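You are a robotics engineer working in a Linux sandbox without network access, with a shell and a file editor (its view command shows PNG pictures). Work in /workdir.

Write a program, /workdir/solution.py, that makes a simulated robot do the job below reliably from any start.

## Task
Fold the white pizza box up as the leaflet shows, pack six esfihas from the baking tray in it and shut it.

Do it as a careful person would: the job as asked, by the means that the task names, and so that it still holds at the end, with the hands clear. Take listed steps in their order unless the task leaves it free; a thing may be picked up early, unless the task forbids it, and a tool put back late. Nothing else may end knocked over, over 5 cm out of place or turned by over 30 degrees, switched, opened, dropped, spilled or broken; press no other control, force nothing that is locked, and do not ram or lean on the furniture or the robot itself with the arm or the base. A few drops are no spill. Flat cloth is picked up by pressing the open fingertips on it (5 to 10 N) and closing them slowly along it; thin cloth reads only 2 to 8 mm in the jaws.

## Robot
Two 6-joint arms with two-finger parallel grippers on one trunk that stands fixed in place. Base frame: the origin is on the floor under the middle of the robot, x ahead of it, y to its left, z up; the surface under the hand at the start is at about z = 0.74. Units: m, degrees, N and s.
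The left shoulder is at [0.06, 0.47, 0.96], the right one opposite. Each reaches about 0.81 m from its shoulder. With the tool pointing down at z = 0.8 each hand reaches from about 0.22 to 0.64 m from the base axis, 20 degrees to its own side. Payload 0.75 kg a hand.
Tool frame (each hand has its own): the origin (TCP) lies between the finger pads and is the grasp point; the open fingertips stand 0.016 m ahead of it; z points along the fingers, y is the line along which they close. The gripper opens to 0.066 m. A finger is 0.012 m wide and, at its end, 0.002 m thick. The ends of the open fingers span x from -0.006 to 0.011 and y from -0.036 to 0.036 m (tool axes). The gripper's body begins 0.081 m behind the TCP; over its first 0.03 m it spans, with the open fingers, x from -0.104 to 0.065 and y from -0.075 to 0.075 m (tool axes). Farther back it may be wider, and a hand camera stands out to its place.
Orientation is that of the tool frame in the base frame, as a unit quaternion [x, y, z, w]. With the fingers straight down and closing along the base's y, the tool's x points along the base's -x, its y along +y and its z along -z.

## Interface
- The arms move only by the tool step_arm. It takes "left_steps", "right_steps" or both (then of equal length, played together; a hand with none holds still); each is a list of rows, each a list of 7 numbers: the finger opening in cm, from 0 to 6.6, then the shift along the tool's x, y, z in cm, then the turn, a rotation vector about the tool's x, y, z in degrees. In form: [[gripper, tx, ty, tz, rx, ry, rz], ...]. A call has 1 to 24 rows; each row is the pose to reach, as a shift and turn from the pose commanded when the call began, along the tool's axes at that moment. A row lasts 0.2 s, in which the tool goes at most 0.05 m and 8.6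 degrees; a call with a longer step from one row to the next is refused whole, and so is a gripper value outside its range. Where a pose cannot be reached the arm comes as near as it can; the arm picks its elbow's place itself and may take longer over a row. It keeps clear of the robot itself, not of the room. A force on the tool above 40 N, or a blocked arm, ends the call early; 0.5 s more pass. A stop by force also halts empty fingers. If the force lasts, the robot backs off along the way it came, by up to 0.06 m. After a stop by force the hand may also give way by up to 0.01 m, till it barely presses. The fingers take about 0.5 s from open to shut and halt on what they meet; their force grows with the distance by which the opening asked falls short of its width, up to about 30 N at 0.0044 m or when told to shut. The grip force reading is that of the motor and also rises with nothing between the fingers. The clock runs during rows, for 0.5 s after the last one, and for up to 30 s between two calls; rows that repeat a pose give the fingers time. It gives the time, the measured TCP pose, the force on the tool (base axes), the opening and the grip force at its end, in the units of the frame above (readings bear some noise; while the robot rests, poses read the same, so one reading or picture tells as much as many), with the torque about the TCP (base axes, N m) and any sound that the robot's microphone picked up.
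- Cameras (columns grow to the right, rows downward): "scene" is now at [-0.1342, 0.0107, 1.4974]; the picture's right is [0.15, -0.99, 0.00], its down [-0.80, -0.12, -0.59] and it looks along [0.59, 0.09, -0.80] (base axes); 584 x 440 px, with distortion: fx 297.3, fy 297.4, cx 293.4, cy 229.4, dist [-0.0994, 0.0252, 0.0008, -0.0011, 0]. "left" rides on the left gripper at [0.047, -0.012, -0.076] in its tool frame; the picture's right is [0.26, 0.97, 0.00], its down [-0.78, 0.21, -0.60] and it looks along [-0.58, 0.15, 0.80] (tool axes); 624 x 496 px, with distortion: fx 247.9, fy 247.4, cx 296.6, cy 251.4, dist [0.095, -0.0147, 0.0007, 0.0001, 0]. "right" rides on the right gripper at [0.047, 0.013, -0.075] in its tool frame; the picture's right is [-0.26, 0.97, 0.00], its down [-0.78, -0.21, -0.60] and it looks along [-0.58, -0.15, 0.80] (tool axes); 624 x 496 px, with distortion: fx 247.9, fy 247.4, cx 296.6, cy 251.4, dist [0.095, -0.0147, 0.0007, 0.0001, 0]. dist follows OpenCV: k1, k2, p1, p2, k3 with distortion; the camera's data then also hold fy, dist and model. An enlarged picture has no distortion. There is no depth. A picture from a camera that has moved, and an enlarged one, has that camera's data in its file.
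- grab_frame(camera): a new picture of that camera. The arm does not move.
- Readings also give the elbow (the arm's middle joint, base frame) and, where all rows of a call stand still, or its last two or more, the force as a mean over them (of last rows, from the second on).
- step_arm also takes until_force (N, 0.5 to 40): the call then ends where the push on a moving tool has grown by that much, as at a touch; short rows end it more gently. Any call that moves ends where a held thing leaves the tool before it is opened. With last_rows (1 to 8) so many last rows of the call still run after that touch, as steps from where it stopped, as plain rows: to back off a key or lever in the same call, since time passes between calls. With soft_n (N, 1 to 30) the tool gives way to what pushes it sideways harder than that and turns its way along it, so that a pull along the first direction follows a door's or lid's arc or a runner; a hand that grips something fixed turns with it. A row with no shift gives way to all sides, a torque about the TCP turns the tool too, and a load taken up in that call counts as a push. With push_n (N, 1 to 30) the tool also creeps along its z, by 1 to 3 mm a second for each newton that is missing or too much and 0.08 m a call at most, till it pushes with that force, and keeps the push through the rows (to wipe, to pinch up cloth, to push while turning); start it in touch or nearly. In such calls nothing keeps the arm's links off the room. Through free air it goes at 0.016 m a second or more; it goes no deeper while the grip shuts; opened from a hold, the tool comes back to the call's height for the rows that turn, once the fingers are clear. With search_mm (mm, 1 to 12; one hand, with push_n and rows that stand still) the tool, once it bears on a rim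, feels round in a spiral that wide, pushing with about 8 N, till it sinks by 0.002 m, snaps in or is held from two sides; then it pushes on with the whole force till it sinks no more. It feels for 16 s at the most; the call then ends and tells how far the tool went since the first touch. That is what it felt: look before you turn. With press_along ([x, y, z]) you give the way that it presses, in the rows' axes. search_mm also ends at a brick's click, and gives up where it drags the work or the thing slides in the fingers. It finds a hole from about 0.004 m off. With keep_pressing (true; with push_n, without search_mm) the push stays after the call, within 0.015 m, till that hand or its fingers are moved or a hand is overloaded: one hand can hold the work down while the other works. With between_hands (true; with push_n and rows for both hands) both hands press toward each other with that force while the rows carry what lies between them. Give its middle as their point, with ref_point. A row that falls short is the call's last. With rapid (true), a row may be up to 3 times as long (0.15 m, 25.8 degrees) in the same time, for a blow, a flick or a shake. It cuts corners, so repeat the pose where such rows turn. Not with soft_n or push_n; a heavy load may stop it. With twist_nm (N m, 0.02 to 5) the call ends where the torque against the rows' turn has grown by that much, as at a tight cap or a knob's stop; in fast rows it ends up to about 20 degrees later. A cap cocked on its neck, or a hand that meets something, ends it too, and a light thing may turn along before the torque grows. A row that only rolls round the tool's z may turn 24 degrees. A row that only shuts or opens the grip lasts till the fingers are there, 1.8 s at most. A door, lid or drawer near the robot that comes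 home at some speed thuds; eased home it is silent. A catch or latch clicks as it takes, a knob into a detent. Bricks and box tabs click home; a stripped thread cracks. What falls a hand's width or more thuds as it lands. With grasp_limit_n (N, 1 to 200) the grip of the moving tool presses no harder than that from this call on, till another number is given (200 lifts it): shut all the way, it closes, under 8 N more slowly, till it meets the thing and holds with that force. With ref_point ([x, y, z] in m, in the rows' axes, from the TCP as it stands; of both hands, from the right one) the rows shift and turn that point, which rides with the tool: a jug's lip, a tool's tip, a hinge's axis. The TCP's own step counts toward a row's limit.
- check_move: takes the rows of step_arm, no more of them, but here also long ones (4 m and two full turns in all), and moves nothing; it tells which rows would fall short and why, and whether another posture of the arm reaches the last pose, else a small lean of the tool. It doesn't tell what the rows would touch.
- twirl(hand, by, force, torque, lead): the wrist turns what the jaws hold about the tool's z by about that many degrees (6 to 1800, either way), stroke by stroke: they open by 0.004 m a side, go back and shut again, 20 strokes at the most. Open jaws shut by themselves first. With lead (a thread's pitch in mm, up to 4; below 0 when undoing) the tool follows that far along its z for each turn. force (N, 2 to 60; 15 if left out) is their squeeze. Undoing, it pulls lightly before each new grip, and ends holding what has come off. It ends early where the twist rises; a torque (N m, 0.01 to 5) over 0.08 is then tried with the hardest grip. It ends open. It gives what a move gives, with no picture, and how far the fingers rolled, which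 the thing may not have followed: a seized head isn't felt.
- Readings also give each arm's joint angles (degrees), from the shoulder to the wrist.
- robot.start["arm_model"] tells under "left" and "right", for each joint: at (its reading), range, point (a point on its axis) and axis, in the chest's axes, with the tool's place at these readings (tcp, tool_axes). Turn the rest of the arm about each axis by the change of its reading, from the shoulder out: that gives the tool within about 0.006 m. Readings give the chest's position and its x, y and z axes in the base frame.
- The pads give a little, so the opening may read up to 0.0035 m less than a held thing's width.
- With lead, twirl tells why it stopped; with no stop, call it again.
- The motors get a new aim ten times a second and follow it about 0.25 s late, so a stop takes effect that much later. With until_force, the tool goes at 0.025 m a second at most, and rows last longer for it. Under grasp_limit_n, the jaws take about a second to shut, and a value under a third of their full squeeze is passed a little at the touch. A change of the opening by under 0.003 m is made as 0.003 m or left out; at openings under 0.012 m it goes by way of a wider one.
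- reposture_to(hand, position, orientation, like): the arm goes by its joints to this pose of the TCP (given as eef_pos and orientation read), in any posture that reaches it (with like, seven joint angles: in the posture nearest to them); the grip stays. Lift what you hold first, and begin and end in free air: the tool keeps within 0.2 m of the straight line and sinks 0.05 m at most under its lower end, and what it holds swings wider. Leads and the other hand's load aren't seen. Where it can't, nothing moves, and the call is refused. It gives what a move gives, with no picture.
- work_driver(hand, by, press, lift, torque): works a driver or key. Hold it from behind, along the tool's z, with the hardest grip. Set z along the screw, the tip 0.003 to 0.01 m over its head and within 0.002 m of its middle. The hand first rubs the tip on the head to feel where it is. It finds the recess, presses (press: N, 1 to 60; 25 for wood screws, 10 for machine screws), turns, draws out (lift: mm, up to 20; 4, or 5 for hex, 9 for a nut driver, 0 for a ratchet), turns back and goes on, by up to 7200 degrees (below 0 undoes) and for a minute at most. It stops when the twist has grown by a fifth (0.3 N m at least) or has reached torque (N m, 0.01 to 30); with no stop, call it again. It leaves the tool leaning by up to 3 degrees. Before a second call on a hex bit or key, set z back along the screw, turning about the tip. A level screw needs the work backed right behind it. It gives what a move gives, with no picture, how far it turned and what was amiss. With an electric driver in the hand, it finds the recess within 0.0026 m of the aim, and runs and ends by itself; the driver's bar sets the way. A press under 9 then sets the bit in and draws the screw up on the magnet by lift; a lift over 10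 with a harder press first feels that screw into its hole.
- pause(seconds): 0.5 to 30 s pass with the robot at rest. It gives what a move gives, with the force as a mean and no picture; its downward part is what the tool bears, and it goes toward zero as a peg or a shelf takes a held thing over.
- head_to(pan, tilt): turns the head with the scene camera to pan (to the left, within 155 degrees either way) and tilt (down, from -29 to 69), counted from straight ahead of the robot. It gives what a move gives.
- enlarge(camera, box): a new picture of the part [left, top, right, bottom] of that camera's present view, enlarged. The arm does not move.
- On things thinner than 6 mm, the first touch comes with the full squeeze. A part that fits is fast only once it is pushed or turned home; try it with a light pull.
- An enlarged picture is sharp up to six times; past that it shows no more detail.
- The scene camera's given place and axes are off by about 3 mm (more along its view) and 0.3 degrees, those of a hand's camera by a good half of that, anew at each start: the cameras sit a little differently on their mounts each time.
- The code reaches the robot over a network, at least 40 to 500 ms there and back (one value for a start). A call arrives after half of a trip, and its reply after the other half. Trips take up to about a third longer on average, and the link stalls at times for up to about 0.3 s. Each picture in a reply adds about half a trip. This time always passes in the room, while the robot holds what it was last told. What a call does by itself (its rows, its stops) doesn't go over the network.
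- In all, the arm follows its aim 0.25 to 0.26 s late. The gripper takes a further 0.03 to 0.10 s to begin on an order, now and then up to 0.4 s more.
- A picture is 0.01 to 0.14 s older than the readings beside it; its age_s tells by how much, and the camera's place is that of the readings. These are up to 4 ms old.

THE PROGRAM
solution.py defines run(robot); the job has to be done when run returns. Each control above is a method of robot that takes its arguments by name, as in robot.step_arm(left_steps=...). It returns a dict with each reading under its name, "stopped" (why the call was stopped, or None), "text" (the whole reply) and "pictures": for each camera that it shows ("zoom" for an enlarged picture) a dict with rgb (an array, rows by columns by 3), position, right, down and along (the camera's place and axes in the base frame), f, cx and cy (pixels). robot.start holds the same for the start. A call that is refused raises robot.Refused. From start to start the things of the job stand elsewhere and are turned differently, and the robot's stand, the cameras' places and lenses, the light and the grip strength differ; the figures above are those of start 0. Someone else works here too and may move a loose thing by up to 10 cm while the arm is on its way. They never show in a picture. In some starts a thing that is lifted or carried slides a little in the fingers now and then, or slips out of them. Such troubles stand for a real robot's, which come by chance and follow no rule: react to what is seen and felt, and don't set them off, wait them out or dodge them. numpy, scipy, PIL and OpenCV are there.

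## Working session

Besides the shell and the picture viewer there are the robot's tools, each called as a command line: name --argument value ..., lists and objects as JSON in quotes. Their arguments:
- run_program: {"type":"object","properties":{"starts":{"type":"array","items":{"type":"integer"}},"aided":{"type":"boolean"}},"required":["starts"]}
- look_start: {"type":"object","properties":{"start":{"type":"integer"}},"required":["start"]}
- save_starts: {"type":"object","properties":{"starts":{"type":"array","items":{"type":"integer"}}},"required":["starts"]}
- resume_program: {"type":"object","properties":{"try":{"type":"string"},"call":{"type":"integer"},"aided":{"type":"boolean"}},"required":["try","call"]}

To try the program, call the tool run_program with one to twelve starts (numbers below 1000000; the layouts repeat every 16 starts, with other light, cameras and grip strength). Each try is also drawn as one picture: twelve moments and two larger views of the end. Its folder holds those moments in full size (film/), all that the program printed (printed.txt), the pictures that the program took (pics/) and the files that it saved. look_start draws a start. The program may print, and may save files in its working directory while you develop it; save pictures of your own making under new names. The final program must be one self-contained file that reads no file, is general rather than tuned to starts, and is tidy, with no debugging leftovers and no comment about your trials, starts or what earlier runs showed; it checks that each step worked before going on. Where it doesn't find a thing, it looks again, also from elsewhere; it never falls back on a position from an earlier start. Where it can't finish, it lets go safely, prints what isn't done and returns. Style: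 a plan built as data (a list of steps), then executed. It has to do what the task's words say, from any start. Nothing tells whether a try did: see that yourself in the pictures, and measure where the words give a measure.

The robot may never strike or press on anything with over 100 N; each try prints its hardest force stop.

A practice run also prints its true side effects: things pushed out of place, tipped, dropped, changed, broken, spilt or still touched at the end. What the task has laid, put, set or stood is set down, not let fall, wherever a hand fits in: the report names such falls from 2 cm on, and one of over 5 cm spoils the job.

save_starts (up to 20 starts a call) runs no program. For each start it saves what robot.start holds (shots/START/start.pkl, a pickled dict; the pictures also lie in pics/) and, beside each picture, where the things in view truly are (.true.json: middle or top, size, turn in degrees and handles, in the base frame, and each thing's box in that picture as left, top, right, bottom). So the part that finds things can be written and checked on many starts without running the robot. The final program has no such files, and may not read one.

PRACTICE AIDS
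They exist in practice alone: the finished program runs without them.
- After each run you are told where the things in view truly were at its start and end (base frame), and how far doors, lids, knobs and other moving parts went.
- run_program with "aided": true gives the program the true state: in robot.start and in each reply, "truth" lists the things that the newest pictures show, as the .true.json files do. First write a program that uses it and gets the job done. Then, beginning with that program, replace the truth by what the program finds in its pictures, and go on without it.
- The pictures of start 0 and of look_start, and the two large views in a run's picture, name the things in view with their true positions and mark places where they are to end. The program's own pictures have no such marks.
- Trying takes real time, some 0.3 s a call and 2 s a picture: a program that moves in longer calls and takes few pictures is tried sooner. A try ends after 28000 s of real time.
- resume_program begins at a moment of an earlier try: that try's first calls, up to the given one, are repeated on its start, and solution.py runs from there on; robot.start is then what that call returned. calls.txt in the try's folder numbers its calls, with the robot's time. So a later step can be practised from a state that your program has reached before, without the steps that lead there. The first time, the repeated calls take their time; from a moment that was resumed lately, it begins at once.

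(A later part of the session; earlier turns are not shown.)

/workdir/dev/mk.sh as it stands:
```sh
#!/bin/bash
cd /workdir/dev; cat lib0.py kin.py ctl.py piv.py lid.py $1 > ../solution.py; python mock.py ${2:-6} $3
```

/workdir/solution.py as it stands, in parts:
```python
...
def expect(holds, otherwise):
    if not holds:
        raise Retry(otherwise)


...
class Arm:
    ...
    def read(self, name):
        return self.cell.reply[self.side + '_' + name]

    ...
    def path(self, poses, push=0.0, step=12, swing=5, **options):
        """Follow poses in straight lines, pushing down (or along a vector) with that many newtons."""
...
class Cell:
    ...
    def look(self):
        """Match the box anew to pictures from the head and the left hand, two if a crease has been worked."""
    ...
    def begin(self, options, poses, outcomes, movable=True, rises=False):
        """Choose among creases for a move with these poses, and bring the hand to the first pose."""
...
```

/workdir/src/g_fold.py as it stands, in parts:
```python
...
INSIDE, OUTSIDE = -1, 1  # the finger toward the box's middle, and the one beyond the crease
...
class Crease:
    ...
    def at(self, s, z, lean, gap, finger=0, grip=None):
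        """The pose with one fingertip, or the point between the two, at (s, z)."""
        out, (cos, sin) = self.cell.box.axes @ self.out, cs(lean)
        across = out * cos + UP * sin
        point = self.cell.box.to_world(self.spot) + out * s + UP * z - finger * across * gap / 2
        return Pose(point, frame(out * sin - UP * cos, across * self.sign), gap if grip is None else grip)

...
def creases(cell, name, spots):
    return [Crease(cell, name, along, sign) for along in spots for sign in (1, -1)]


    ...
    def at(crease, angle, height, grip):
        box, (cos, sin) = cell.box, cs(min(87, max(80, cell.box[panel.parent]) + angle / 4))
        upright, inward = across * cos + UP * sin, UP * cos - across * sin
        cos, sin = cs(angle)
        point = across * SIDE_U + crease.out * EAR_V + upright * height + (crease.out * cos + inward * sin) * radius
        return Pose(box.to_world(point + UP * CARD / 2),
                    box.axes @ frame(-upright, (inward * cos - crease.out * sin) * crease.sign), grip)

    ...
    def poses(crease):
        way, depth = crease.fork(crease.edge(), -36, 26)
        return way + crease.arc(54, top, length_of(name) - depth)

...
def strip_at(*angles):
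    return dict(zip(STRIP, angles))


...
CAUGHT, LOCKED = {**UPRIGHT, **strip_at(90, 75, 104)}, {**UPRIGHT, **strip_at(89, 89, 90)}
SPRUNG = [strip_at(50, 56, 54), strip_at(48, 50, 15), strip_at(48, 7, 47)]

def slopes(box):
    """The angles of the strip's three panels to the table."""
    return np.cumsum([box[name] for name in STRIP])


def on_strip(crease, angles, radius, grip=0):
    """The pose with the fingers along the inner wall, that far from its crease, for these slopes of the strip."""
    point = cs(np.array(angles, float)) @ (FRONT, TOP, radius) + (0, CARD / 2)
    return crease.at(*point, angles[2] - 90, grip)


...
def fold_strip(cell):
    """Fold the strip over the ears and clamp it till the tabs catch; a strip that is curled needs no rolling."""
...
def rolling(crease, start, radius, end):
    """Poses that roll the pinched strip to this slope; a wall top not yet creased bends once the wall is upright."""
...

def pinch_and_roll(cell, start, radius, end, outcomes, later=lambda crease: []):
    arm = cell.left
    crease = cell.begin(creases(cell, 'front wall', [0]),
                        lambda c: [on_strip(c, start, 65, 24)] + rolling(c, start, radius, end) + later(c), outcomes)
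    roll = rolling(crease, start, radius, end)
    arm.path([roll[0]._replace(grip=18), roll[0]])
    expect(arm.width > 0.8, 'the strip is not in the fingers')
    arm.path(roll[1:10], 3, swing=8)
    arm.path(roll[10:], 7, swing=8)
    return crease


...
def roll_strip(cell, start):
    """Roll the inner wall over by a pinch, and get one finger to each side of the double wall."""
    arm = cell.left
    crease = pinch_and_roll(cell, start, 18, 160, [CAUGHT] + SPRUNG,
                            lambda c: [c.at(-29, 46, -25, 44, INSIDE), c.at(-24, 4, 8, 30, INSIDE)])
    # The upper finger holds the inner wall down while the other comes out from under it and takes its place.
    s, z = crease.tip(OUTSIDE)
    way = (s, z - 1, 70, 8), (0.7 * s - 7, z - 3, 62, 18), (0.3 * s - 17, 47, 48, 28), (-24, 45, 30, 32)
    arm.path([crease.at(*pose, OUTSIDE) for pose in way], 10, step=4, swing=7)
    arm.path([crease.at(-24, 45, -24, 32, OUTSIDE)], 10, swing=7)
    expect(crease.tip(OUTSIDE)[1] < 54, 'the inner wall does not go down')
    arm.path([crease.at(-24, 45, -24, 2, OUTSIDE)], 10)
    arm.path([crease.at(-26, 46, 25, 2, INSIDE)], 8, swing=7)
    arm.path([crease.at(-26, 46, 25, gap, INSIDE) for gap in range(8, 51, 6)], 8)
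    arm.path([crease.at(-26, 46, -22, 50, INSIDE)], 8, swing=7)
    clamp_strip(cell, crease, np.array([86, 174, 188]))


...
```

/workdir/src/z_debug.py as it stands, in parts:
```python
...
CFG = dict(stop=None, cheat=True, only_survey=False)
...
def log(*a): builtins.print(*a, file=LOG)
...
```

```bash
cd /workdir/src; cat cfg.py; cat mk.sh; cat /tmp/ed.py; cp -r /workdir/src /workdir/src_bak_v2
cat > /tmp/e1.py <<'E'
exec(open('/tmp/ed.py').read())
f='g_fold.py'
s=open(f).read()
a=s.index('def pinch_and_roll'); b=s.index('    # The upper finger holds the inner wall down')
s=s[:a]+'''def begin_roll(cell, start, radius, end, outcomes, later=lambda crease: []):
    return cell.begin(creases(cell, 'front wall', [0]),
                      lambda c: [on_strip(c, start, 65, 24)] + rolling(c, start, radius, end) + later(c), outcomes)


def pinch_and_roll(arm, poses):
    """Pinch the strip at the first pose and follow the others; returns how far that forces the fingers apart."""
    arm.path([poses[0]._replace(grip=18), poses[0]])
    shut = arm.width
    expect(shut > 0.8, 'the strip is not in the fingers')
    arm.path(poses[1:10], 3, swing=8)
    arm.path(poses[10:], 7, swing=8)
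    return arm.width - shut


def crease_top(cell):
    """Start the wall top's crease: the pinching fingers reach past the inner wall's crease and keep that straight."""
    arm, start, rest = cell.left, slopes(cell.box), np.array([50, 80, 80])
    crease = begin_roll(cell, start, -DEPTHS[0], 156, [strip_at(50, 28, 0)])
    for depth in DEPTHS:
        forced = pinch_and_roll(arm, rolling(crease, start, -depth, 156))
        arm.path([on_strip(crease, angles, -depth) for angles in np.linspace((90, 146, 146), rest, 8)], 2, swing=8)
        arm.path([on_strip(crease, rest, -depth, 18)])
        if forced < 1.2:
            break
        start = rest
    arm.path([on_strip(crease, rest, 65, 18)])


def roll_strip(cell, start):
    """Roll the inner wall over by a pinch, and get one finger to each side of the double wall."""
    arm = cell.left
    crease = begin_roll(cell, start, 18, 160, [CAUGHT] + SPRUNG,
                        lambda c: [c.at(-29, 46, -25, 44, INSIDE), c.at(-24, 4, 8, 30, INSIDE)])
    pinch_and_roll(arm, rolling(crease, start, 18, 160))
'''+s[b:]
s=s.replace("SPRUNG = [strip_at","DEPTHS = 5.5, 8\nSPRUNG = [strip_at")
open(f,'w').write(s)
E
python3 /tmp/e1.py
cat > cfg.py <<'E'
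def _res(cell):
    global DEPTHS
    DEPTHS = (3.65, 6.15)
    cell.look()
    crease_top(cell)
    cell.look()
CFG.update(cheat=False, resume=_res)
E
./mk.sh z_debug.py; sed -n 600,612p ../runs/128_start219/calls.txt | cut -c1-120
```

```text
CFG['cheat']=False
#!/bin/bash
# mk.sh [extra files]: builds solution.py from the parts, plus extras (debug)
cd /workdir/src; cat [a-r]_*.py "$@" > ../solution.py; python -c "compile(open('../solution.py').read(),'s','exec')"
def sub(f,a,b):
    s=open(f).read(); assert s.count(a)==1,(f,a,s.count(a)); open(f,'w').write(s.replace(a,b))
def between(f,a,b,new):
    s=open(f).read(); i=s.index(a); j=s.index(b,i) if b else len(s); open(f,'w').write(s[:i]+new+s[j:])
600 958.7 s step_arm
601 959.7 s step_arm
602 961.5 s reposture_to
603 961.6 s grab_frame
604 965.5 s reposture_to
605 965.6 s grab_frame
606 965.8 s enlarge
607 970.7 s reposture_to
608 971.7 s step_arm
609 971.9 s enlarge
610 972.0 s grab_frame
611 975.2 s step_arm
612 977.8 s step_arm
```

resume_program --try "128_start219" --call 604 --aided true

```text
start 219: the program ran to its end; ended at 1006 s after 25 calls; force stops 1, the hardest at 40 N; side effects: none; picture: runs/129_start219/film.png
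truly, at the start (base frame, m): white pizza box middle [0.372, 0.282, 0.741], turned 9.0 degrees; esfiha middle [0.408, -0.184, 0.753], turned 60.0 degrees; white pizza box inside top [0.372, 0.283, 0.743], turned 9.0 degrees; esfiha middle [0.379, -0.022, 0.753], turned -100.0 degrees; esfiha middle [0.327, -0.198, 0.753], turned 10.0 degrees; esfiha middle [0.313, -0.118, 0.753], turned 110.0 degrees; esfiha middle [0.299, -0.037, 0.753], turned -150.0 degrees; esfiha middle [0.394, -0.103, 0.753], turned 160.0 degrees; baking tray middle [0.353, -0.11, 0.744], turned 10.0 degrees; white pizza box front wall middle [0.392, 0.155, 0.741], turned to -0.0 degrees (shut 90.0, open 0.0); white pizza box wall top middle [0.396, 0.13, 0.741], turned to 0.0 degrees (shut 90.0, open 0.0); white pizza box inner wall middle [0.4, 0.106, 0.741], turned to 0.0 degrees (shut 90.0, open 0.0); white pizza box left front ear middle [0.271, 0.134, 0.741], turned to 0.0 degrees (shut 90.0, open 0.0); white pizza box right front ear middle [0.514, 0.172, 0.741], turned to 0.0 degrees (shut 90.0, open 0.0); white pizza box left side middle [0.251, 0.263, 0.741], turned to 0.0 degrees (shut 90.0, open 0.0); white pizza box right side middle [0.494, 0.301, 0.741], turned to 0.0 degrees (shut 90.0, open 0.0)
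truly, at the end (base frame, m): white pizza box middle [0.401, 0.516, 0.742], turned 2.0 degrees; esfiha middle [0.408, -0.184, 0.753], turned 60.0 degrees; white pizza box inside top [0.401, 0.517, 0.743], turned 2.0 degrees; esfiha middle [0.379, -0.022, 0.753], turned -100.0 degrees; esfiha middle [0.327, -0.198, 0.753], turned 10.0 degrees; esfiha middle [0.313, -0.118, 0.753], turned 110.0 degrees; esfiha middle [0.299, -0.037, 0.753], turned -150.0 degrees; esfiha middle [0.394, -0.103, 0.753], turned 160.0 degrees; white pizza box inner wall middle [0.407, 0.377, 0.802], turned to 8.2 degrees (shut 90.0, open 0.0); white pizza box wall top middle [0.406, 0.38, 0.778], turned to 25.6 degrees (shut 90.0, open 0.0); white pizza box front wall middle [0.406, 0.395, 0.758], turned to 49.6 degrees (shut 90.0, open 0.0); white pizza box right front ear middle [0.485, 0.41, 0.768], turned to 77.5 degrees (shut 90.0, open 0.0); white pizza box left front ear middle [0.326, 0.403, 0.768], turned to 77.5 degrees (shut 90.0, open 0.0); white pizza box right side middle [0.507, 0.52, 0.763], turned to 78.6 degrees (shut 90.0, open 0.0); white pizza box left side middle [0.295, 0.511, 0.763], turned to 78.6 degrees (shut 90.0, open 0.0); white pizza box right back ear middle [0.479, 0.624, 0.767], turned to 85.0 degrees (shut 90.0, open 0.0)
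truly, parts that move: white pizza box front wall turns from 90 (shut) to 0 (open) degrees: -0 at the start, -4 to 93.7 on the way, 49.6 at the end; white pizza box wall top turns from 90 (shut) to 0 (open) degrees: 0 at the start, -0.1 to 55 on the way, 25.6 at the end; white pizza box inner wall turns from 90 (shut) to 0 (open) degrees: 0 at the start, 0 to 26.6 on the way, 8.2 at the end; white pizza box left front ear turns from 90 (shut) to 0 (open) degrees: 0 at the start, -21.5 to 141.2 on the way, 77.5 at the end; white pizza box right front ear turns from 90 (shut) to 0 (open) degrees: 0 at the start, -11.8 to 140.4 on the way, 77.5 at the end; white pizza box left side turns from 90 (shut) to 0 (open) degrees: 0 at the start, -0.1 to 146.6 on the way, 78.6 at the end; white pizza box right side turns from 90 (shut) to 0 (open) degrees: 0 at the start, -0.1 to 142 on the way, 78.6 at the end; white pizza box back wall turns from 90 (shut) to 0 (open) degrees: -0 at the start, -9 to 5.6 on the way, -0 at the end
done calls 23 real 44 iw=8 wt=26 fw=50 ffe=78 nfe=78 fs=79 ns=79 fbe=85 nbe=81
```

```bash
cd /workdir/runs; cut -c1-190 129_start219/log.txt
```

```text
   1 reposture_to  iw=7 wt=8 fw=46 ffe=74 nfe=74 fs=76 ns=76 fbe=85 nbe=81
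RESUMED /workdir/state2/965.50_0.4015.pkl 965.5 [394.9 517.2   2.6] [ 0.  45.8  8.1  7.1 -0.  -0.  -0.  76.2 73.8 82.9 -0.5 76.1 73.8 85.  -1.7]
 LOOK 6 pic 3 t 973 place 395 516 3 d -3.5 0.6 0.3  
 hover fw 0 -106 -1 +1 10 pic 5 t 976 place 397 518 3 d -1.7 2.2 0.4  
   11 pinch_and_roll l @ -1 -136 33 e -1 1 -2 F 3 -3 4 g 2.4 23N wt=13 box 399 516 2  
   12 pinch_and_roll l @ -2 -104 46 e -1 1 -2 F -1 -0 3 g 2.4 24N wt=22 fw=92 ffe=96 nfe=96 box 399 520 2  
   13 pinch_and_roll l @ -1 -101 45 e -0 2 -0 F -8 0 16 g 2.8 22N iw=9 wt=55 fw=94 ffe=109 nfe=109 fs=78 ns=78 box 399 520 2  
   14 crease_top l @ -0 -134 37 e -2 -0 -1 F -6 1 3 g 2.4 23N iw=8 wt=27 fw=50 ffe=78 nfe=78 box 397 517 2  
   15 crease_top l @ 0 -134 37 e -1 -0 -1 F -5 2 2 g 18.5 0N wt=26 box 397 518 2  
   16 crease_top l @ 1 -146 105 e -0 1 -1 F -1 0 -5 g 18.5 0N  box 397 518 2  
   17 fingers l @ 2 -147 106 e 0 -0 1 F -2 0 -2 g 65.5 0N  box 397 518 2  
 LOOK 23 pic 8 t 1001 place 394 519 3 d -2.3 1.3 0.4 fw=49 wt=31 iw=3 BAD iw 3/8 wt 31/26
```

```bash
cd /workdir/src; cat > cfg.py <<'E'
def _res(cell):
    global DEPTHS
    import json
    q = open('/workdir/src/queue.txt').read().split('\n')
    open('/workdir/src/queue.txt', 'w').write('\n'.join(q[1:]))
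    DEPTHS = json.loads(q[0]); log('DEPTHS', DEPTHS)
    cell.look()
    crease_top(cell)
    cell.look()
    fold_strip(cell)
    cell.look()
    CFG['keep_view'] = False
CFG.update(cheat=False, resume=_res)
E
printf '[1.0, 4.0]\n[5.5]\n[8]\n[10.5]\n' > queue.txt; ./mk.sh z_debug.py
```

```text
(no output)
```

resume_program --try "128_start219" --call 604 --aided true

```text
start 219: the program ran to its end; ended at 1025 s after 35 calls; force stops 0; side effects: none; picture: runs/130_start219/film.png
truly, at the start (base frame, m): white pizza box middle [0.372, 0.282, 0.741], turned 9.0 degrees; esfiha middle [0.408, -0.184, 0.753], turned 60.0 degrees; white pizza box inside top [0.372, 0.283, 0.743], turned 9.0 degrees; esfiha middle [0.379, -0.022, 0.753], turned -100.0 degrees; esfiha middle [0.327, -0.198, 0.753], turned 10.0 degrees; esfiha middle [0.313, -0.118, 0.753], turned 110.0 degrees; esfiha middle [0.299, -0.037, 0.753], turned -150.0 degrees; esfiha middle [0.394, -0.103, 0.753], turned 160.0 degrees; baking tray middle [0.353, -0.11, 0.744], turned 10.0 degrees; white pizza box front wall middle [0.392, 0.155, 0.741], turned to -0.0 degrees (shut 90.0, open 0.0); white pizza box wall top middle [0.396, 0.13, 0.741], turned to 0.0 degrees (shut 90.0, open 0.0); white pizza box inner wall middle [0.4, 0.106, 0.741], turned to 0.0 degrees (shut 90.0, open 0.0); white pizza box left front ear middle [0.271, 0.134, 0.741], turned to 0.0 degrees (shut 90.0, open 0.0); white pizza box right front ear middle [0.514, 0.172, 0.741], turned to 0.0 degrees (shut 90.0, open 0.0); white pizza box left side middle [0.251, 0.263, 0.741], turned to 0.0 degrees (shut 90.0, open 0.0); white pizza box right side middle [0.494, 0.301, 0.741], turned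 to 0.0 degrees (shut 90.0, open 0.0)
truly, at the end (base frame, m): white pizza box middle [0.4, 0.554, 0.742], turned 2.0 degrees; white pizza box inside top [0.4, 0.556, 0.743], turned 2.0 degrees; white pizza box inner wall middle [0.406, 0.4, 0.793], turned to 8.4 degrees (shut 90.0, open 0.0); white pizza box wall top middle [0.406, 0.412, 0.771], turned to 15.8 degrees (shut 90.0, open 0.0); white pizza box front wall middle [0.405, 0.431, 0.755], turned to 38.7 degrees (shut 90.0, open 0.0); white pizza box right front ear middle [0.485, 0.447, 0.768], turned to 73.4 degrees (shut 90.0, open 0.0); white pizza box left front ear middle [0.324, 0.44, 0.768], turned to 72.7 degrees (shut 90.0, open 0.0); white pizza box right side middle [0.505, 0.558, 0.763], turned to 78.5 degrees (shut 90.0, open 0.0); white pizza box left side middle [0.294, 0.55, 0.763], turned to 78.5 degrees (shut 90.0, open 0.0); leaflet middle [0.668, 0.356, 0.873], turned -86.0 degrees; white pizza box right back ear middle [0.477, 0.663, 0.767], turned to 84.9 degrees (shut 90.0, open 0.0); white pizza box left back ear middle [0.313, 0.658, 0.767], turned to 81.1 degrees (shut 90.0, open 0.0); white pizza box back wall middle [0.394, 0.682, 0.742], turned to -0.0 degrees (shut 90.0, open 0.0); white pizza box lid middle [0.389, 0.805, 0.741], turned to 0.0 degrees (shut 90.0, open 0.0)
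truly, parts that move: white pizza box front wall turns from 90 (shut) to 0 (open) degrees: -0 at the start, -0 to 92.1 on the way, 38.7 at the end; white pizza box wall top turns from 90 (shut) to 0 (open) degrees: 0 at the start, 0 to 40 on the way, 15.8 at the end; white pizza box inner wall turns from 90 (shut) to 0 (open) degrees: 0 at the start, 0 to 22.2 on the way, 8.4 at the end; white pizza box left front ear turns from 90 (shut) to 0 (open) degrees: 0 at the start, 0 to 98.8 on the way, 72.7 at the end; white pizza box right front ear turns from 90 (shut) to 0 (open) degrees: 0 at the start, 0 to 98.9 on the way, 73.4 at the end; white pizza box left side turns from 90 (shut) to 0 (open) degrees: 0 at the start, 0 to 78.5 on the way, 78.5 at the end; white pizza box right side turns from 90 (shut) to 0 (open) degrees: 0 at the start, 0 to 78.5 on the way, 78.5 at the end; white pizza box right back ear turns from 90 (shut) to 0 (open) degrees: 85 at the start, 84.9 to 85 on the way, 84.9 at the end
Retry('the strip is not in the fingers') calls 33 real 68 iw=8 wt=16 fw=39 ffe=73 nfe=73 fs=78 ns=78 fbe=85 nbe=81
```

```bash
cd /workdir/runs; cut -c1-190 130_start219/log.txt | head -40
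```

```text
   1 reposture_to  iw=7 wt=8 fw=46 ffe=74 nfe=74 fs=76 ns=76 fbe=85 nbe=81
RESUMED /workdir/state2/965.50_0.4015.pkl 966.0 [394.9 517.2   2.6] [ 0.  45.8  8.1  7.1 -0.  -0.  -0.  76.2 73.8 82.9 -0.5 76.1 73.8 85.  -1.7]
DEPTHS [1.0, 4.0]
 LOOK 6 pic 3 t 973 place 396 517 3 d -3.1 1.5 0.3  
 hover fw 0 -106 -1 +1 10 pic 5 t 977 place 397 518 3 d -1.9 2.0 0.4  
   11 pinch_and_roll l @ -2 -138 35 e -1 1 -1 F -1 -0 3 g 2.4 23N  box 399 517 2  
   12 pinch_and_roll l @ -2 -107 49 e -0 1 -1 F 0 -1 2 g 2.4 23N iw=10 wt=22 fw=87 ffe=89 nfe=89 box 399 524 2  
   13 pinch_and_roll l @ -1 -102 48 e 1 3 1 F -8 0 19 g 4.6 23N iw=22 wt=35 fw=92 ffe=99 nfe=98 box 399 524 2  
   14 crease_top l @ 0 -133 41 e -1 -1 0 F -6 1 4 g 2.4 23N iw=9 wt=20 fw=53 ffe=78 nfe=78 fs=78 ns=78 box 397 514 2  
   15 crease_top l @ 1 -130 40 e -0 1 -0 F -4 1 3 g 18.5 0N wt=15 fw=49 ffe=76 nfe=76 box 397 514 2  
   16 pinch_and_roll l @ 1 -136 37 e 0 0 -0 F -6 2 4 g 2.4 23N iw=11 wt=23 fw=47 box 397 520 2  
   17 pinch_and_roll l @ -0 -107 49 e 0 -2 2 F -4 -2 9 g 2.4 23N wt=31 fw=86 ffe=88 nfe=88 box 398 520 2  
   18 pinch_and_roll l @ 0 -101 48 e 0 3 2 F -7 -1 20 g 3.8 24N iw=20 wt=40 fw=92 ffe=99 nfe=99 box 398 520 2  
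   19 crease_top l @ 2 -137 37 e 0 -2 -0 F -5 1 4 g 2.4 23N iw=10 wt=26 fw=46 ffe=76 nfe=76 box 396 519 2  
   20 crease_top l @ 2 -135 37 e 0 1 -0 F -6 1 1 g 18.5 0N wt=19 box 396 519 2  
   21 crease_top l @ 1 -146 105 e -1 1 -1 F -1 1 -4 g 18.5 0N  box 396 519 2  
   22 fingers l @ 2 -147 107 e -0 0 2 F -1 1 -3 g 66.1 0N  box 396 519 2  
 LOOK 28 pic 8 t 1012 place 393 521 3 d -3.0 2.0 0.5 fw=41 wt=24 iw=1 BAD wt 24/19 iw 1/10 fw 41/46
 hover fw 0 -106 -1 +1 32 pic 10 t 1019 place 394 520 3 d -1.4 1.5 0.4  BAD wt 24/19 iw 1/10 fw 41/46
   33 pinch_and_roll l @ -2 -185 52 e -0 -0 -0 F 0 -1 2 g 0.0 17N iw=8 wt=16 fw=39 ffe=73 nfe=73 box 396 556 2  
Traceback (most recent call last):
  File "solution.py", line 2261, in run
    if robot.start['clock'] > 0: resume(spy)
                                 ~~~~~~^^^^^
  File "solution.py", line 2252, in resume
    if 'resume' in CFG: return CFG['resume'](cell)
                               ~~~~~~~~~~~~~^^^^^^
  File "<string>", line 10, in _res
  File "solution.py", line 1546, in fold_strip
    return roll_strip(cell, start)
  File "solution.py", line 1602, in roll_strip
    pinch_and_roll(arm, rolling(crease, start, 18, 160))
    ~~~~~~~~~~~~~~^^^^^^^^^^^^^^^^^^^^^^^^^^^^^^^^^^^^^^
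  File "solution.py", line 1577, in pinch_and_roll
    expect(shut > 0.8, 'the strip is not in the fingers')
    ~~~~~~^^^^^^^^^^^^^^^^^^^^^^^^^^^^^^^^^^^^^^^^^^^^^^^
  File "solution.py", line 38, in expect
    raise Retry(otherwise)
<run_path>.Retry: the strip is not in the fingers
```

resume_program --try "128_start219" --call 604 --aided true

```text
start 219: the program ran to its end; ended at 1062 s after 56 calls; force stops 0; side effects: none; picture: runs/131_start219/film.png
truly, at the start (base frame, m): white pizza box middle [0.372, 0.282, 0.741], turned 9.0 degrees; esfiha middle [0.408, -0.184, 0.753], turned 60.0 degrees; white pizza box inside top [0.372, 0.283, 0.743], turned 9.0 degrees; esfiha middle [0.379, -0.022, 0.753], turned -100.0 degrees; esfiha middle [0.327, -0.198, 0.753], turned 10.0 degrees; esfiha middle [0.313, -0.118, 0.753], turned 110.0 degrees; esfiha middle [0.299, -0.037, 0.753], turned -150.0 degrees; esfiha middle [0.394, -0.103, 0.753], turned 160.0 degrees; baking tray middle [0.353, -0.11, 0.744], turned 10.0 degrees; white pizza box front wall middle [0.392, 0.155, 0.741], turned to -0.0 degrees (shut 90.0, open 0.0); white pizza box wall top middle [0.396, 0.13, 0.741], turned to 0.0 degrees (shut 90.0, open 0.0); white pizza box inner wall middle [0.4, 0.106, 0.741], turned to 0.0 degrees (shut 90.0, open 0.0); white pizza box left front ear middle [0.271, 0.134, 0.741], turned to 0.0 degrees (shut 90.0, open 0.0); white pizza box right front ear middle [0.514, 0.172, 0.741], turned to 0.0 degrees (shut 90.0, open 0.0); white pizza box left side middle [0.251, 0.263, 0.741], turned to 0.0 degrees (shut 90.0, open 0.0); white pizza box right side middle [0.494, 0.301, 0.741], turned to 0.0 degrees (shut 90.0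, open 0.0)
truly, at the end (base frame, m): white pizza box middle [0.401, 0.533, 0.741], turned 2.0 degrees; esfiha middle [0.408, -0.184, 0.753], turned 60.0 degrees; white pizza box inside top [0.401, 0.534, 0.743], turned 2.0 degrees; esfiha middle [0.379, -0.022, 0.753], turned -100.0 degrees; esfiha middle [0.327, -0.198, 0.753], turned 10.0 degrees; esfiha middle [0.313, -0.118, 0.753], turned 110.0 degrees; esfiha middle [0.299, -0.037, 0.753], turned -150.0 degrees; esfiha middle [0.394, -0.103, 0.753], turned 160.0 degrees; white pizza box wall top middle [0.405, 0.429, 0.785], turned to 80.5 degrees (shut 90.0, open 0.0); white pizza box inner wall middle [0.405, 0.433, 0.765], turned to 98.4 degrees (shut 90.0, open 0.0); white pizza box front wall middle [0.405, 0.426, 0.763], turned to 89.4 degrees (shut 90.0, open 0.0); white pizza box right side middle [0.503, 0.536, 0.763], turned to 89.2 degrees (shut 90.0, open 0.0); white pizza box left side middle [0.299, 0.529, 0.763], turned to 89.4 degrees (shut 90.0, open 0.0); white pizza box right back ear middle [0.474, 0.641, 0.763], turned to 84.8 degrees (shut 90.0, open 0.0); white pizza box left back ear middle [0.319, 0.637, 0.763], turned to 81.1 degrees (shut 90.0, open 0.0); white pizza box back wall middle [0.396, 0.661, 0.741], turned to -0.0 degrees (shut 90.0, open 0.0)
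truly, parts that move: white pizza box front wall turns from 90 (shut) to 0 (open) degrees: -0 at the start, -0 to 93.7 on the way, 89.4 at the end; white pizza box wall top turns from 90 (shut) to 0 (open) degrees: 0 at the start, 0 to 97.8 on the way, 80.5 at the end; white pizza box inner wall turns from 90 (shut) to 0 (open) degrees: 0 at the start, 0 to 109.7 on the way, 98.4 at the end; white pizza box left front ear turns from 90 (shut) to 0 (open) degrees: 0 at the start, 0 to 110.8 on the way, 89.5 at the end; white pizza box right front ear turns from 90 (shut) to 0 (open) degrees: 0 at the start, 0 to 110.8 on the way, 89.5 at the end; white pizza box left side turns from 90 (shut) to 0 (open) degrees: 0 at the start, 0 to 90.2 on the way, 89.4 at the end; white pizza box right side turns from 90 (shut) to 0 (open) degrees: 0 at the start, 0 to 90.2 on the way, 89.2 at the end; white pizza box right back ear turns from 90 (shut) to 0 (open) degrees: 85 at the start, 84.8 to 85 on the way, 84.8 at the end
done calls 54 real 118 iw=98 wt=80 fw=89 ffe=90 nfe=90 fs=89 ns=89 fbe=85 nbe=81
```

resume_program --try "128_start219" --call 604 --aided true

```text
start 219: the program ran to its end; ended at 1064 s after 57 calls; force stops 0; side effects: none; picture: runs/132_start219/film.png
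truly, at the start (base frame, m): white pizza box middle [0.372, 0.282, 0.741], turned 9.0 degrees; esfiha middle [0.408, -0.184, 0.753], turned 60.0 degrees; white pizza box inside top [0.372, 0.283, 0.743], turned 9.0 degrees; esfiha middle [0.379, -0.022, 0.753], turned -100.0 degrees; esfiha middle [0.327, -0.198, 0.753], turned 10.0 degrees; esfiha middle [0.313, -0.118, 0.753], turned 110.0 degrees; esfiha middle [0.299, -0.037, 0.753], turned -150.0 degrees; esfiha middle [0.394, -0.103, 0.753], turned 160.0 degrees; baking tray middle [0.353, -0.11, 0.744], turned 10.0 degrees; white pizza box front wall middle [0.392, 0.155, 0.741], turned to -0.0 degrees (shut 90.0, open 0.0); white pizza box wall top middle [0.396, 0.13, 0.741], turned to 0.0 degrees (shut 90.0, open 0.0); white pizza box inner wall middle [0.4, 0.106, 0.741], turned to 0.0 degrees (shut 90.0, open 0.0); white pizza box left front ear middle [0.271, 0.134, 0.741], turned to 0.0 degrees (shut 90.0, open 0.0); white pizza box right front ear middle [0.514, 0.172, 0.741], turned to 0.0 degrees (shut 90.0, open 0.0); white pizza box left side middle [0.251, 0.263, 0.741], turned to 0.0 degrees (shut 90.0, open 0.0); white pizza box right side middle [0.494, 0.301, 0.741], turned to 0.0 degrees (shut 90.0, open 0.0)
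truly, at the end (base frame, m): white pizza box middle [0.4, 0.531, 0.741], turned 2.0 degrees; esfiha middle [0.408, -0.184, 0.753], turned 60.0 degrees; white pizza box inside top [0.4, 0.532, 0.743], turned 2.0 degrees; esfiha middle [0.379, -0.022, 0.753], turned -100.0 degrees; esfiha middle [0.327, -0.198, 0.753], turned 10.0 degrees; esfiha middle [0.313, -0.118, 0.753], turned 110.0 degrees; esfiha middle [0.299, -0.037, 0.753], turned -150.0 degrees; esfiha middle [0.394, -0.103, 0.753], turned 160.0 degrees; white pizza box wall top middle [0.404, 0.427, 0.785], turned to 80.4 degrees (shut 90.0, open 0.0); white pizza box inner wall middle [0.404, 0.431, 0.765], turned to 98.5 degrees (shut 90.0, open 0.0); white pizza box front wall middle [0.404, 0.424, 0.763], turned to 89.4 degrees (shut 90.0, open 0.0); white pizza box right side middle [0.501, 0.535, 0.763], turned to 89.2 degrees (shut 90.0, open 0.0); white pizza box left side middle [0.298, 0.527, 0.763], turned to 89.4 degrees (shut 90.0, open 0.0); white pizza box right back ear middle [0.473, 0.639, 0.763], turned to 84.7 degrees (shut 90.0, open 0.0); white pizza box left back ear middle [0.318, 0.635, 0.763], turned to 81.1 degrees (shut 90.0, open 0.0); white pizza box back wall middle [0.395, 0.659, 0.741], turned to -0.0 degrees (shut 90.0, open 0.0)
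truly, parts that move: white pizza box front wall turns from 90 (shut) to 0 (open) degrees: -0 at the start, -0 to 94.7 on the way, 89.4 at the end; white pizza box wall top turns from 90 (shut) to 0 (open) degrees: 0 at the start, 0 to 97.3 on the way, 80.4 at the end; white pizza box inner wall turns from 90 (shut) to 0 (open) degrees: 0 at the start, 0 to 109.4 on the way, 98.5 at the end; white pizza box left front ear turns from 90 (shut) to 0 (open) degrees: 0 at the start, 0 to 113.3 on the way, 89.5 at the end; white pizza box right front ear turns from 90 (shut) to 0 (open) degrees: 0 at the start, 0 to 113.3 on the way, 89.5 at the end; white pizza box left side turns from 90 (shut) to 0 (open) degrees: 0 at the start, 0 to 90 on the way, 89.4 at the end; white pizza box right side turns from 90 (shut) to 0 (open) degrees: 0 at the start, 0 to 90 on the way, 89.2 at the end; white pizza box right back ear turns from 90 (shut) to 0 (open) degrees: 85 at the start, 84.7 to 85 on the way, 84.7 at the end
done calls 55 real 118 iw=98 wt=80 fw=89 ffe=90 nfe=90 fs=89 ns=89 fbe=85 nbe=81
```

resume_program --try "128_start219" --call 604 --aided true

```text
start 219: the program ran to its end; ended at 1064 s after 59 calls; force stops 0; side effects: none; picture: runs/133_start219/film.png
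truly, at the start (base frame, m): white pizza box middle [0.372, 0.282, 0.741], turned 9.0 degrees; esfiha middle [0.408, -0.184, 0.753], turned 60.0 degrees; white pizza box inside top [0.372, 0.283, 0.743], turned 9.0 degrees; esfiha middle [0.379, -0.022, 0.753], turned -100.0 degrees; esfiha middle [0.327, -0.198, 0.753], turned 10.0 degrees; esfiha middle [0.313, -0.118, 0.753], turned 110.0 degrees; esfiha middle [0.299, -0.037, 0.753], turned -150.0 degrees; esfiha middle [0.394, -0.103, 0.753], turned 160.0 degrees; baking tray middle [0.353, -0.11, 0.744], turned 10.0 degrees; white pizza box front wall middle [0.392, 0.155, 0.741], turned to -0.0 degrees (shut 90.0, open 0.0); white pizza box wall top middle [0.396, 0.13, 0.741], turned to 0.0 degrees (shut 90.0, open 0.0); white pizza box inner wall middle [0.4, 0.106, 0.741], turned to 0.0 degrees (shut 90.0, open 0.0); white pizza box left front ear middle [0.271, 0.134, 0.741], turned to 0.0 degrees (shut 90.0, open 0.0); white pizza box right front ear middle [0.514, 0.172, 0.741], turned to 0.0 degrees (shut 90.0, open 0.0); white pizza box left side middle [0.251, 0.263, 0.741], turned to 0.0 degrees (shut 90.0, open 0.0); white pizza box right side middle [0.494, 0.301, 0.741], turned to 0.0 degrees (shut 90.0, open 0.0)
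truly, at the end (base frame, m): white pizza box middle [0.402, 0.539, 0.742], turned 2.0 degrees; esfiha middle [0.408, -0.184, 0.753], turned 60.0 degrees; white pizza box inside top [0.402, 0.541, 0.743], turned 2.0 degrees; esfiha middle [0.379, -0.022, 0.753], turned -100.0 degrees; esfiha middle [0.327, -0.198, 0.753], turned 10.0 degrees; esfiha middle [0.313, -0.118, 0.753], turned 110.0 degrees; esfiha middle [0.299, -0.037, 0.753], turned -150.0 degrees; esfiha middle [0.394, -0.103, 0.753], turned 160.0 degrees; white pizza box wall top middle [0.405, 0.436, 0.785], turned to 80.5 degrees (shut 90.0, open 0.0); white pizza box inner wall middle [0.405, 0.439, 0.765], turned to 98.4 degrees (shut 90.0, open 0.0); white pizza box front wall middle [0.405, 0.432, 0.763], turned to 89.4 degrees (shut 90.0, open 0.0); white pizza box right side middle [0.503, 0.542, 0.763], turned to 89.2 degrees (shut 90.0, open 0.0); white pizza box left side middle [0.3, 0.536, 0.763], turned to 89.2 degrees (shut 90.0, open 0.0); white pizza box right back ear middle [0.476, 0.647, 0.763], turned to 84.8 degrees (shut 90.0, open 0.0); white pizza box left back ear middle [0.321, 0.644, 0.763], turned to 81.1 degrees (shut 90.0, open 0.0); white pizza box back wall middle [0.398, 0.667, 0.741], turned to -0.0 degrees (shut 90.0, open 0.0)
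truly, parts that move: white pizza box front wall turns from 90 (shut) to 0 (open) degrees: -0 at the start, -0 to 100.5 on the way, 89.4 at the end; white pizza box wall top turns from 90 (shut) to 0 (open) degrees: 0 at the start, 0 to 96.9 on the way, 80.5 at the end; white pizza box inner wall turns from 90 (shut) to 0 (open) degrees: 0 at the start, 0 to 109.7 on the way, 98.4 at the end; white pizza box left front ear turns from 90 (shut) to 0 (open) degrees: 0 at the start, 0 to 137.8 on the way, 89.5 at the end; white pizza box right front ear turns from 90 (shut) to 0 (open) degrees: 0 at the start, 0 to 143.5 on the way, 89.5 at the end; white pizza box left side turns from 90 (shut) to 0 (open) degrees: 0 at the start, 0 to 90 on the way, 89.2 at the end; white pizza box right side turns from 90 (shut) to 0 (open) degrees: 0 at the start, 0 to 91 on the way, 89.2 at the end; white pizza box right back ear turns from 90 (shut) to 0 (open) degrees: 85 at the start, 84.8 to 85 on the way, 84.8 at the end
done calls 56 real 121 iw=98 wt=80 fw=89 ffe=90 nfe=90 fs=89 ns=89 fbe=85 nbe=81
```

```bash
cd /workdir/runs; for r in 131 132 133; do grep -E "DEPTHS|LOOK|pinch_and|crease_top|Retry" ${r}_start219/log.txt | cut -c1-170 | head -20; done
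```

```text
DEPTHS [5.5]
 LOOK 6 pic 3 t 973 place 395 517 3 d -3.5 0.9 0.3  
   11 pinch_and_roll l @ -2 -135 32 e -1 1 -1 F 0 -2 4 g 2.4 23N wt=13 box 399 516 2  
   12 pinch_and_roll l @ -1 -104 45 e -2 0 -1 F -1 -1 3 g 2.8 23N wt=23 fw=92 ffe=97 nfe=97 box 399 518 1  
   13 pinch_and_roll l @ -2 -101 45 e -1 2 0 F -8 -1 18 g 2.8 23N iw=9 wt=56 fw=94 ffe=111 nfe=111 fs=78 ns=78 box 399 518 2  
   14 crease_top l @ 0 -135 36 e -1 -1 -0 F -6 2 4 g 2.4 23N wt=29 fw=48 ffe=77 nfe=77 box 397 518 2  
   15 crease_top l @ 1 -135 36 e -1 -1 -0 F -6 1 2 g 18.5 0N wt=26 box 397 518 2  
   16 crease_top l @ 1 -146 104 e -0 1 -1 F 0 1 -5 g 18.5 0N  box 397 518 2  
 LOOK 23 pic 8 t 1001 place 394 519 3 d -2.7 1.4 0.5 fw=47 wt=32 iw=3 BAD wt 32/26 iw 3/8
   28 pinch_and_roll l @ 0 -139 56 e -1 1 -2 F 2 -2 3 g 2.1 23N  box 397 519 2  
   29 pinch_and_roll l @ -0 -106 62 e -2 1 -2 F -4 -2 4 g 2.1 23N iw=16 wt=40 fw=72 ffe=84 nfe=84 fs=77 box 396 525 2  
   30 pinch_and_roll l @ -0 -89 54 e -1 -1 0 F -6 -1 16 g 2.1 23N iw=21 wt=55 fw=84 ffe=96 nfe=96 fs=78 box 397 525 2  
 LOOK 54 pic 13 t 1054 place 394 537 3 d -3.1 2.0 0.2 fw=87 wt=75 iw=104 ns=90 nfe=89 fs=90 ffe=89 BAD wt 75/80 iw 104/98
DEPTHS [8]
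 LOOK 6 pic 3 t 973 place 395 517 3 d -3.3 1.3 0.3  
   11 pinch_and_roll l @ -2 -134 31 e -1 1 0 F 0 -3 6 g 2.8 23N wt=14 box 399 516 2  
   12 pinch_and_roll l @ -3 -103 43 e -2 -0 -1 F -1 -1 4 g 3.2 23N wt=22 fw=94 ffe=105 nfe=105 box 399 516 2  
   13 pinch_and_roll l @ -2 -101 44 e -1 2 -0 F -8 -1 18 g 5.6 23N wt=54 ffe=113 nfe=113 box 399 516 2  
   14 crease_top l @ -0 -137 34 e -1 -1 1 F -6 1 4 g 2.4 23N wt=31 fw=45 ffe=74 nfe=74 box 397 519 2  
   15 crease_top l @ -0 -136 33 e -1 -1 -1 F -6 1 3 g 18.5 0N wt=25 box 397 519 2  
   16 crease_top l @ 1 -147 104 e -0 1 -2 F -0 1 -4 g 18.5 0N  box 397 519 2  
 LOOK 23 pic 8 t 1000 place 393 520 3 d -3.4 1.0 0.2 fw=46 wt=28 iw=0 BAD iw 0/8
   28 pinch_and_roll l @ -1 -143 56 e -1 1 -0 F 1 -0 1 g 2.1 22N wt=22 box 397 521 2  
   29 pinch_and_roll l @ -2 -109 63 e -0 0 -1 F -6 -1 5 g 2.1 23N iw=16 wt=41 fw=68 ffe=83 nfe=83 box 397 527 2  
   30 pinch_and_roll l @ -1 -88 54 e 0 0 1 F -6 -1 17 g 2.1 23N iw=22 wt=57 fw=82 ffe=96 nfe=96 fs=77 ns=78 box 397 527 2  
 LOOK 55 pic 13 t 1056 place 393 535 3 d -3.1 1.8 0.3 fw=87 wt=87 iw=105 ns=90 nfe=84 fs=90 ffe=86 BAD iw 105/98 nfe 84/90 wt 87/80
DEPTHS [10.5]
 LOOK 6 pic 3 t 973 place 396 517 3 d -3.1 1.5 0.3  
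   11 pinch_and_roll l @ -2 -133 27 e -1 1 -1 F 3 -5 5 g 3.8 23N wt=12 fw=44 box 399 516 2  
   12 pinch_and_roll l @ -1 -104 40 e -2 0 -1 F -1 -1 3 g 4.6 23N wt=18 fw=94 ffe=106 nfe=107 box 399 516 1  
   13 pinch_and_roll l @ -1 -98 41 e 1 6 -2 F -6 1 14 g 7.3 22N wt=50 fw=100 ffe=144 nfe=138 fs=74 ns=72 box 400 514 2  
   14 crease_top l @ -0 -138 33 e 1 -3 1 F -5 0 5 g 2.4 23N wt=34 fw=42 ffe=78 nfe=75 box 399 519 2  
   15 crease_top l @ -1 -138 31 e 0 -0 -0 F -5 1 3 g 18.5 0N wt=23 box 399 522 2  
   16 crease_top l @ -2 -150 104 e -1 1 -2 F -0 1 -4 g 18.5 0N  box 399 522 2  
 LOOK 23 pic 8 t 1000 place 396 523 3 d -3.0 0.7 0.2 fw=43 wt=26 iw=1 BAD iw 1/8
   29 pinch_and_roll l @ -2 -146 54 e -1 1 -1 F 1 -1 2 g 2.1 24N wt=20 box 399 524 2  
   30 pinch_and_roll l @ -1 -109 63 e -1 0 -1 F -6 -2 4 g 2.1 23N iw=16 wt=38 fw=69 ffe=82 nfe=82 box 398 529 2  
   31 pinch_and_roll l @ -1 -86 54 e -0 1 0 F -7 -1 16 g 2.1 23N iw=21 wt=53 fw=86 ffe=103 nfe=104 fs=76 ns=75 box 399 529 2  
 LOOK 56 pic 13 t 1056 place 394 543 2 d -3.6 2.4 -0.0 fw=87 wt=87 iw=105 ns=90 nfe=84 fs=90 ffe=86 BAD nfe 84/90 wt 87/80 iw 105/98
```

```bash
cd /workdir/runs; for d in 123_start* 128_start* 131_* 132_* 133_*; do echo -n "$d "; awk '/roll_strip l/{p=1;n=0} p&&/clamp_strip l/{n++; if(n<=3) printf "%s %s (%s %s) F%s | ", $6,$7,$10,$11,$15} /LOOK/{p=0}' $d/log.txt; echo; done | cut -c1-150; grep -h "clamp_strip l" 128_start219/log.txt | tail -18 | cut -c1-110
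```

```text
123_start14 -95 33 (-1 1) F2 | -95 32 (-1 -1) F1 | -97 12 (-3 0) F15 | 
123_start16 -94 33 (-2 0) F5 | -96 13 (-1 1) F18 | -104 14 (1 1) F8 | 
123_start17 -95 35 (-0 2) F2 | -96 32 (-1 -0) F2 | -96 12 (0 -0) F14 | 
123_start18 -96 33 (-2 1) F4 | -99 12 (-2 0) F14 | -105 13 (1 1) F6 | 
123_start19 -96 33 (-2 0) F10 | -97 13 (-2 1) F15 | -106 15 (3 2) F8 | 
123_start20 -96 31 (-2 -1) F10 | -97 12 (-2 -0) F14 | -105 14 (3 2) F3 | 
123_start23 -94 32 (-2 -1) F3 | -96 14 (-3 2) F19 | -104 16 (3 2) F7 | 
123_start24 -95 33 (-2 -0) F3 | -97 14 (-3 2) F17 | -100 15 (2 1) F16 | 
123_start26 -95 35 (1 2) F2 | -96 33 (0 -0) F6 | -97 14 (-1 2) F18 | 
123_start27 -95 34 (-4 1) F5 | -96 12 (-4 1) F13 | -104 14 (2 2) F6 | 
123_start29 -95 31 (-0 -1) F1 | -98 13 (-2 1) F16 | -105 15 (-1 2) F4 | 
123_start6 -96 32 (-1 -1) F4 | -98 12 (-3 0) F13 | -100 13 (1 1) F6 | 
128_start100 -96 32 (-2 -1) F12 | -97 12 (-3 0) F14 | -104 15 (4 2) F3 | 
128_start204 -96 36 (0 3) F2 | -96 33 (0 0) F6 | -99 12 (-2 0) F20 | 
128_start205 -96 36 (-0 4) F7 | -97 13 (-1 2) F17 | -105 15 (1 2) F10 | 
128_start206 -95 34 (-2 2) F6 | -96 13 (-3 2) F18 | -105 15 (1 2) F8 | 
128_start207 -97 33 (3 0) F1 | -98 31 (3 -1) F3 | -98 31 (3 -1) F3 | 
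128_start211 -95 34 (-3 1) F5 | -98 13 (-2 1) F19 | -105 15 (0 1) F6 | 
128_start213 -95 34 (-1 2) F2 | -95 32 (-0 -0) F3 | -98 8 (1 -4) F4 | 
128_start215 -95 35 (-0 2) F3 | -96 32 (-1 -1) F6 | -97 12 (-3 1) F14 | 
128_start217 -96 32 (-2 -0) F3 | -98 13 (-1 1) F18 | -106 14 (1 1) F6 | 
128_start218 -95 33 (-2 0) F4 | -97 14 (-4 2) F16 | -103 16 (1 1) F9 | 
128_start219 -93 33 (1 0) F2 | -93 33 (0 0) F4 | -95 11 (-3 -1) F8 | 
128_start97 -95 32 (-2 -0) F4 | -97 13 (-4 1) F15 | -104 15 (-0 1) F7 | 
131_start219 -94 35 (-0 2) F2 | -95 32 (-1 -0) F2 | -97 13 (-3 1) F15 | 
132_start219 -95 33 (2 0) F2 | -99 31 (2 -1) F2 | -96 32 (3 -1) F1 | 
133_start219 -94 33 (1 0) F-1 | -95 32 (1 -1) F1 | -95 32 (1 -1) F2 | 
   665 clamp_strip l @ 0 -103 12 e -0 -1 0 F 0 0 -5 g 65.8 0N fw=51 wt=31 iw=70 nfe=82 ffe=81 ns=84 fs=82 box 
   666 clamp_strip l @ -1 -101 97 e -1 1 0 F -1 -0 -4 g 65.8 0N  box 397 515 2  
   681 clamp_strip l @ -0 -99 46 e -0 -5 14 F -7 -2 34 g 30.8 10N fw=79 wt=27 iw=88 nfe=88 ffe=121 ns=85 fs=92
   682 clamp_strip l @ -0 -100 47 e 1 -5 36 F 0 -0 2 g 31.8 0N fw=76 wt=33 iw=83 ffe=107 fs=90 box 398 516 2  
   700 clamp_strip l @ 0 -98 47 e 0 -5 14 F -8 -3 32 g 29.4 5N fw=79 iw=82 nfe=88 ffe=121 ns=85 fs=92 box 398 
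   701 clamp_strip l @ -1 -101 48 e 1 -5 36 F 1 0 4 g 29.7 0N fw=76 wt=35 ffe=102 fs=89 box 400 518 2  ['stopp
   717 clamp_strip l @ -1 -99 46 e -0 -5 14 F -8 -2 35 g 31.1 11N fw=78 wt=28 iw=88 nfe=88 ffe=121 ns=85 fs=92
   718 clamp_strip l @ -1 -100 47 e 0 -5 36 F -0 -0 4 g 32.2 2N fw=76 wt=33 iw=83 ffe=88 fs=86 box 401 519 2  
   737 clamp_strip l @ -1 -98 47 e -1 -5 14 F -10 -2 34 g 29.7 7N fw=80 iw=83 nfe=88 ffe=121 ns=85 fs=92 box 4
   738 clamp_strip l @ -2 -100 48 e -0 -6 36 F -0 -1 1 g 30.1 2N fw=76 ffe=88 fs=86 box 402 520 2  ['stopped i
   756 clamp_strip l @ -0 -100 46 e -0 -6 14 F -9 -2 35 g 30.8 8N fw=78 wt=29 iw=87 nfe=88 ffe=120 ns=85 fs=92
   757 clamp_strip l @ -1 -103 48 e 1 -5 36 F 1 0 2 g 40.6 0N wt=32 iw=84 box 404 525 2  ['stopped in row 4 (l
   776 clamp_strip l @ -1 -99 46 e -1 -5 14 F -8 -2 34 g 30.1 8N fw=79 wt=30 iw=85 nfe=88 ffe=122 ns=85 fs=92 
   777 clamp_strip l @ -2 -100 48 e 1 -4 36 F -1 -0 2 g 31.1 2N fw=76 wt=34 iw=82 ffe=87 fs=85 box 407 526 2  
   796 clamp_strip l @ -1 -100 46 e -1 -6 14 F -9 -2 34 g 30.4 8N fw=78 iw=84 nfe=88 ffe=121 ns=85 fs=92 box 4
   797 clamp_strip l @ -1 -100 48 e 1 -5 36 F -0 -1 3 g 30.8 1N fw=76 ffe=101 fs=89 box 408 528 2  ['stopped i
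   815 clamp_strip l @ -1 -99 46 e -0 -5 14 F -8 -2 38 g 30.4 8N fw=79 wt=30 iw=85 nfe=88 ffe=121 ns=85 fs=92 
   816 clamp_strip l @ -1 -101 48 e 1 -7 36 F -0 -2 2 g 30.4 2N fw=76 wt=34 iw=83 ffe=99 fs=88 box 409 531 2  
```

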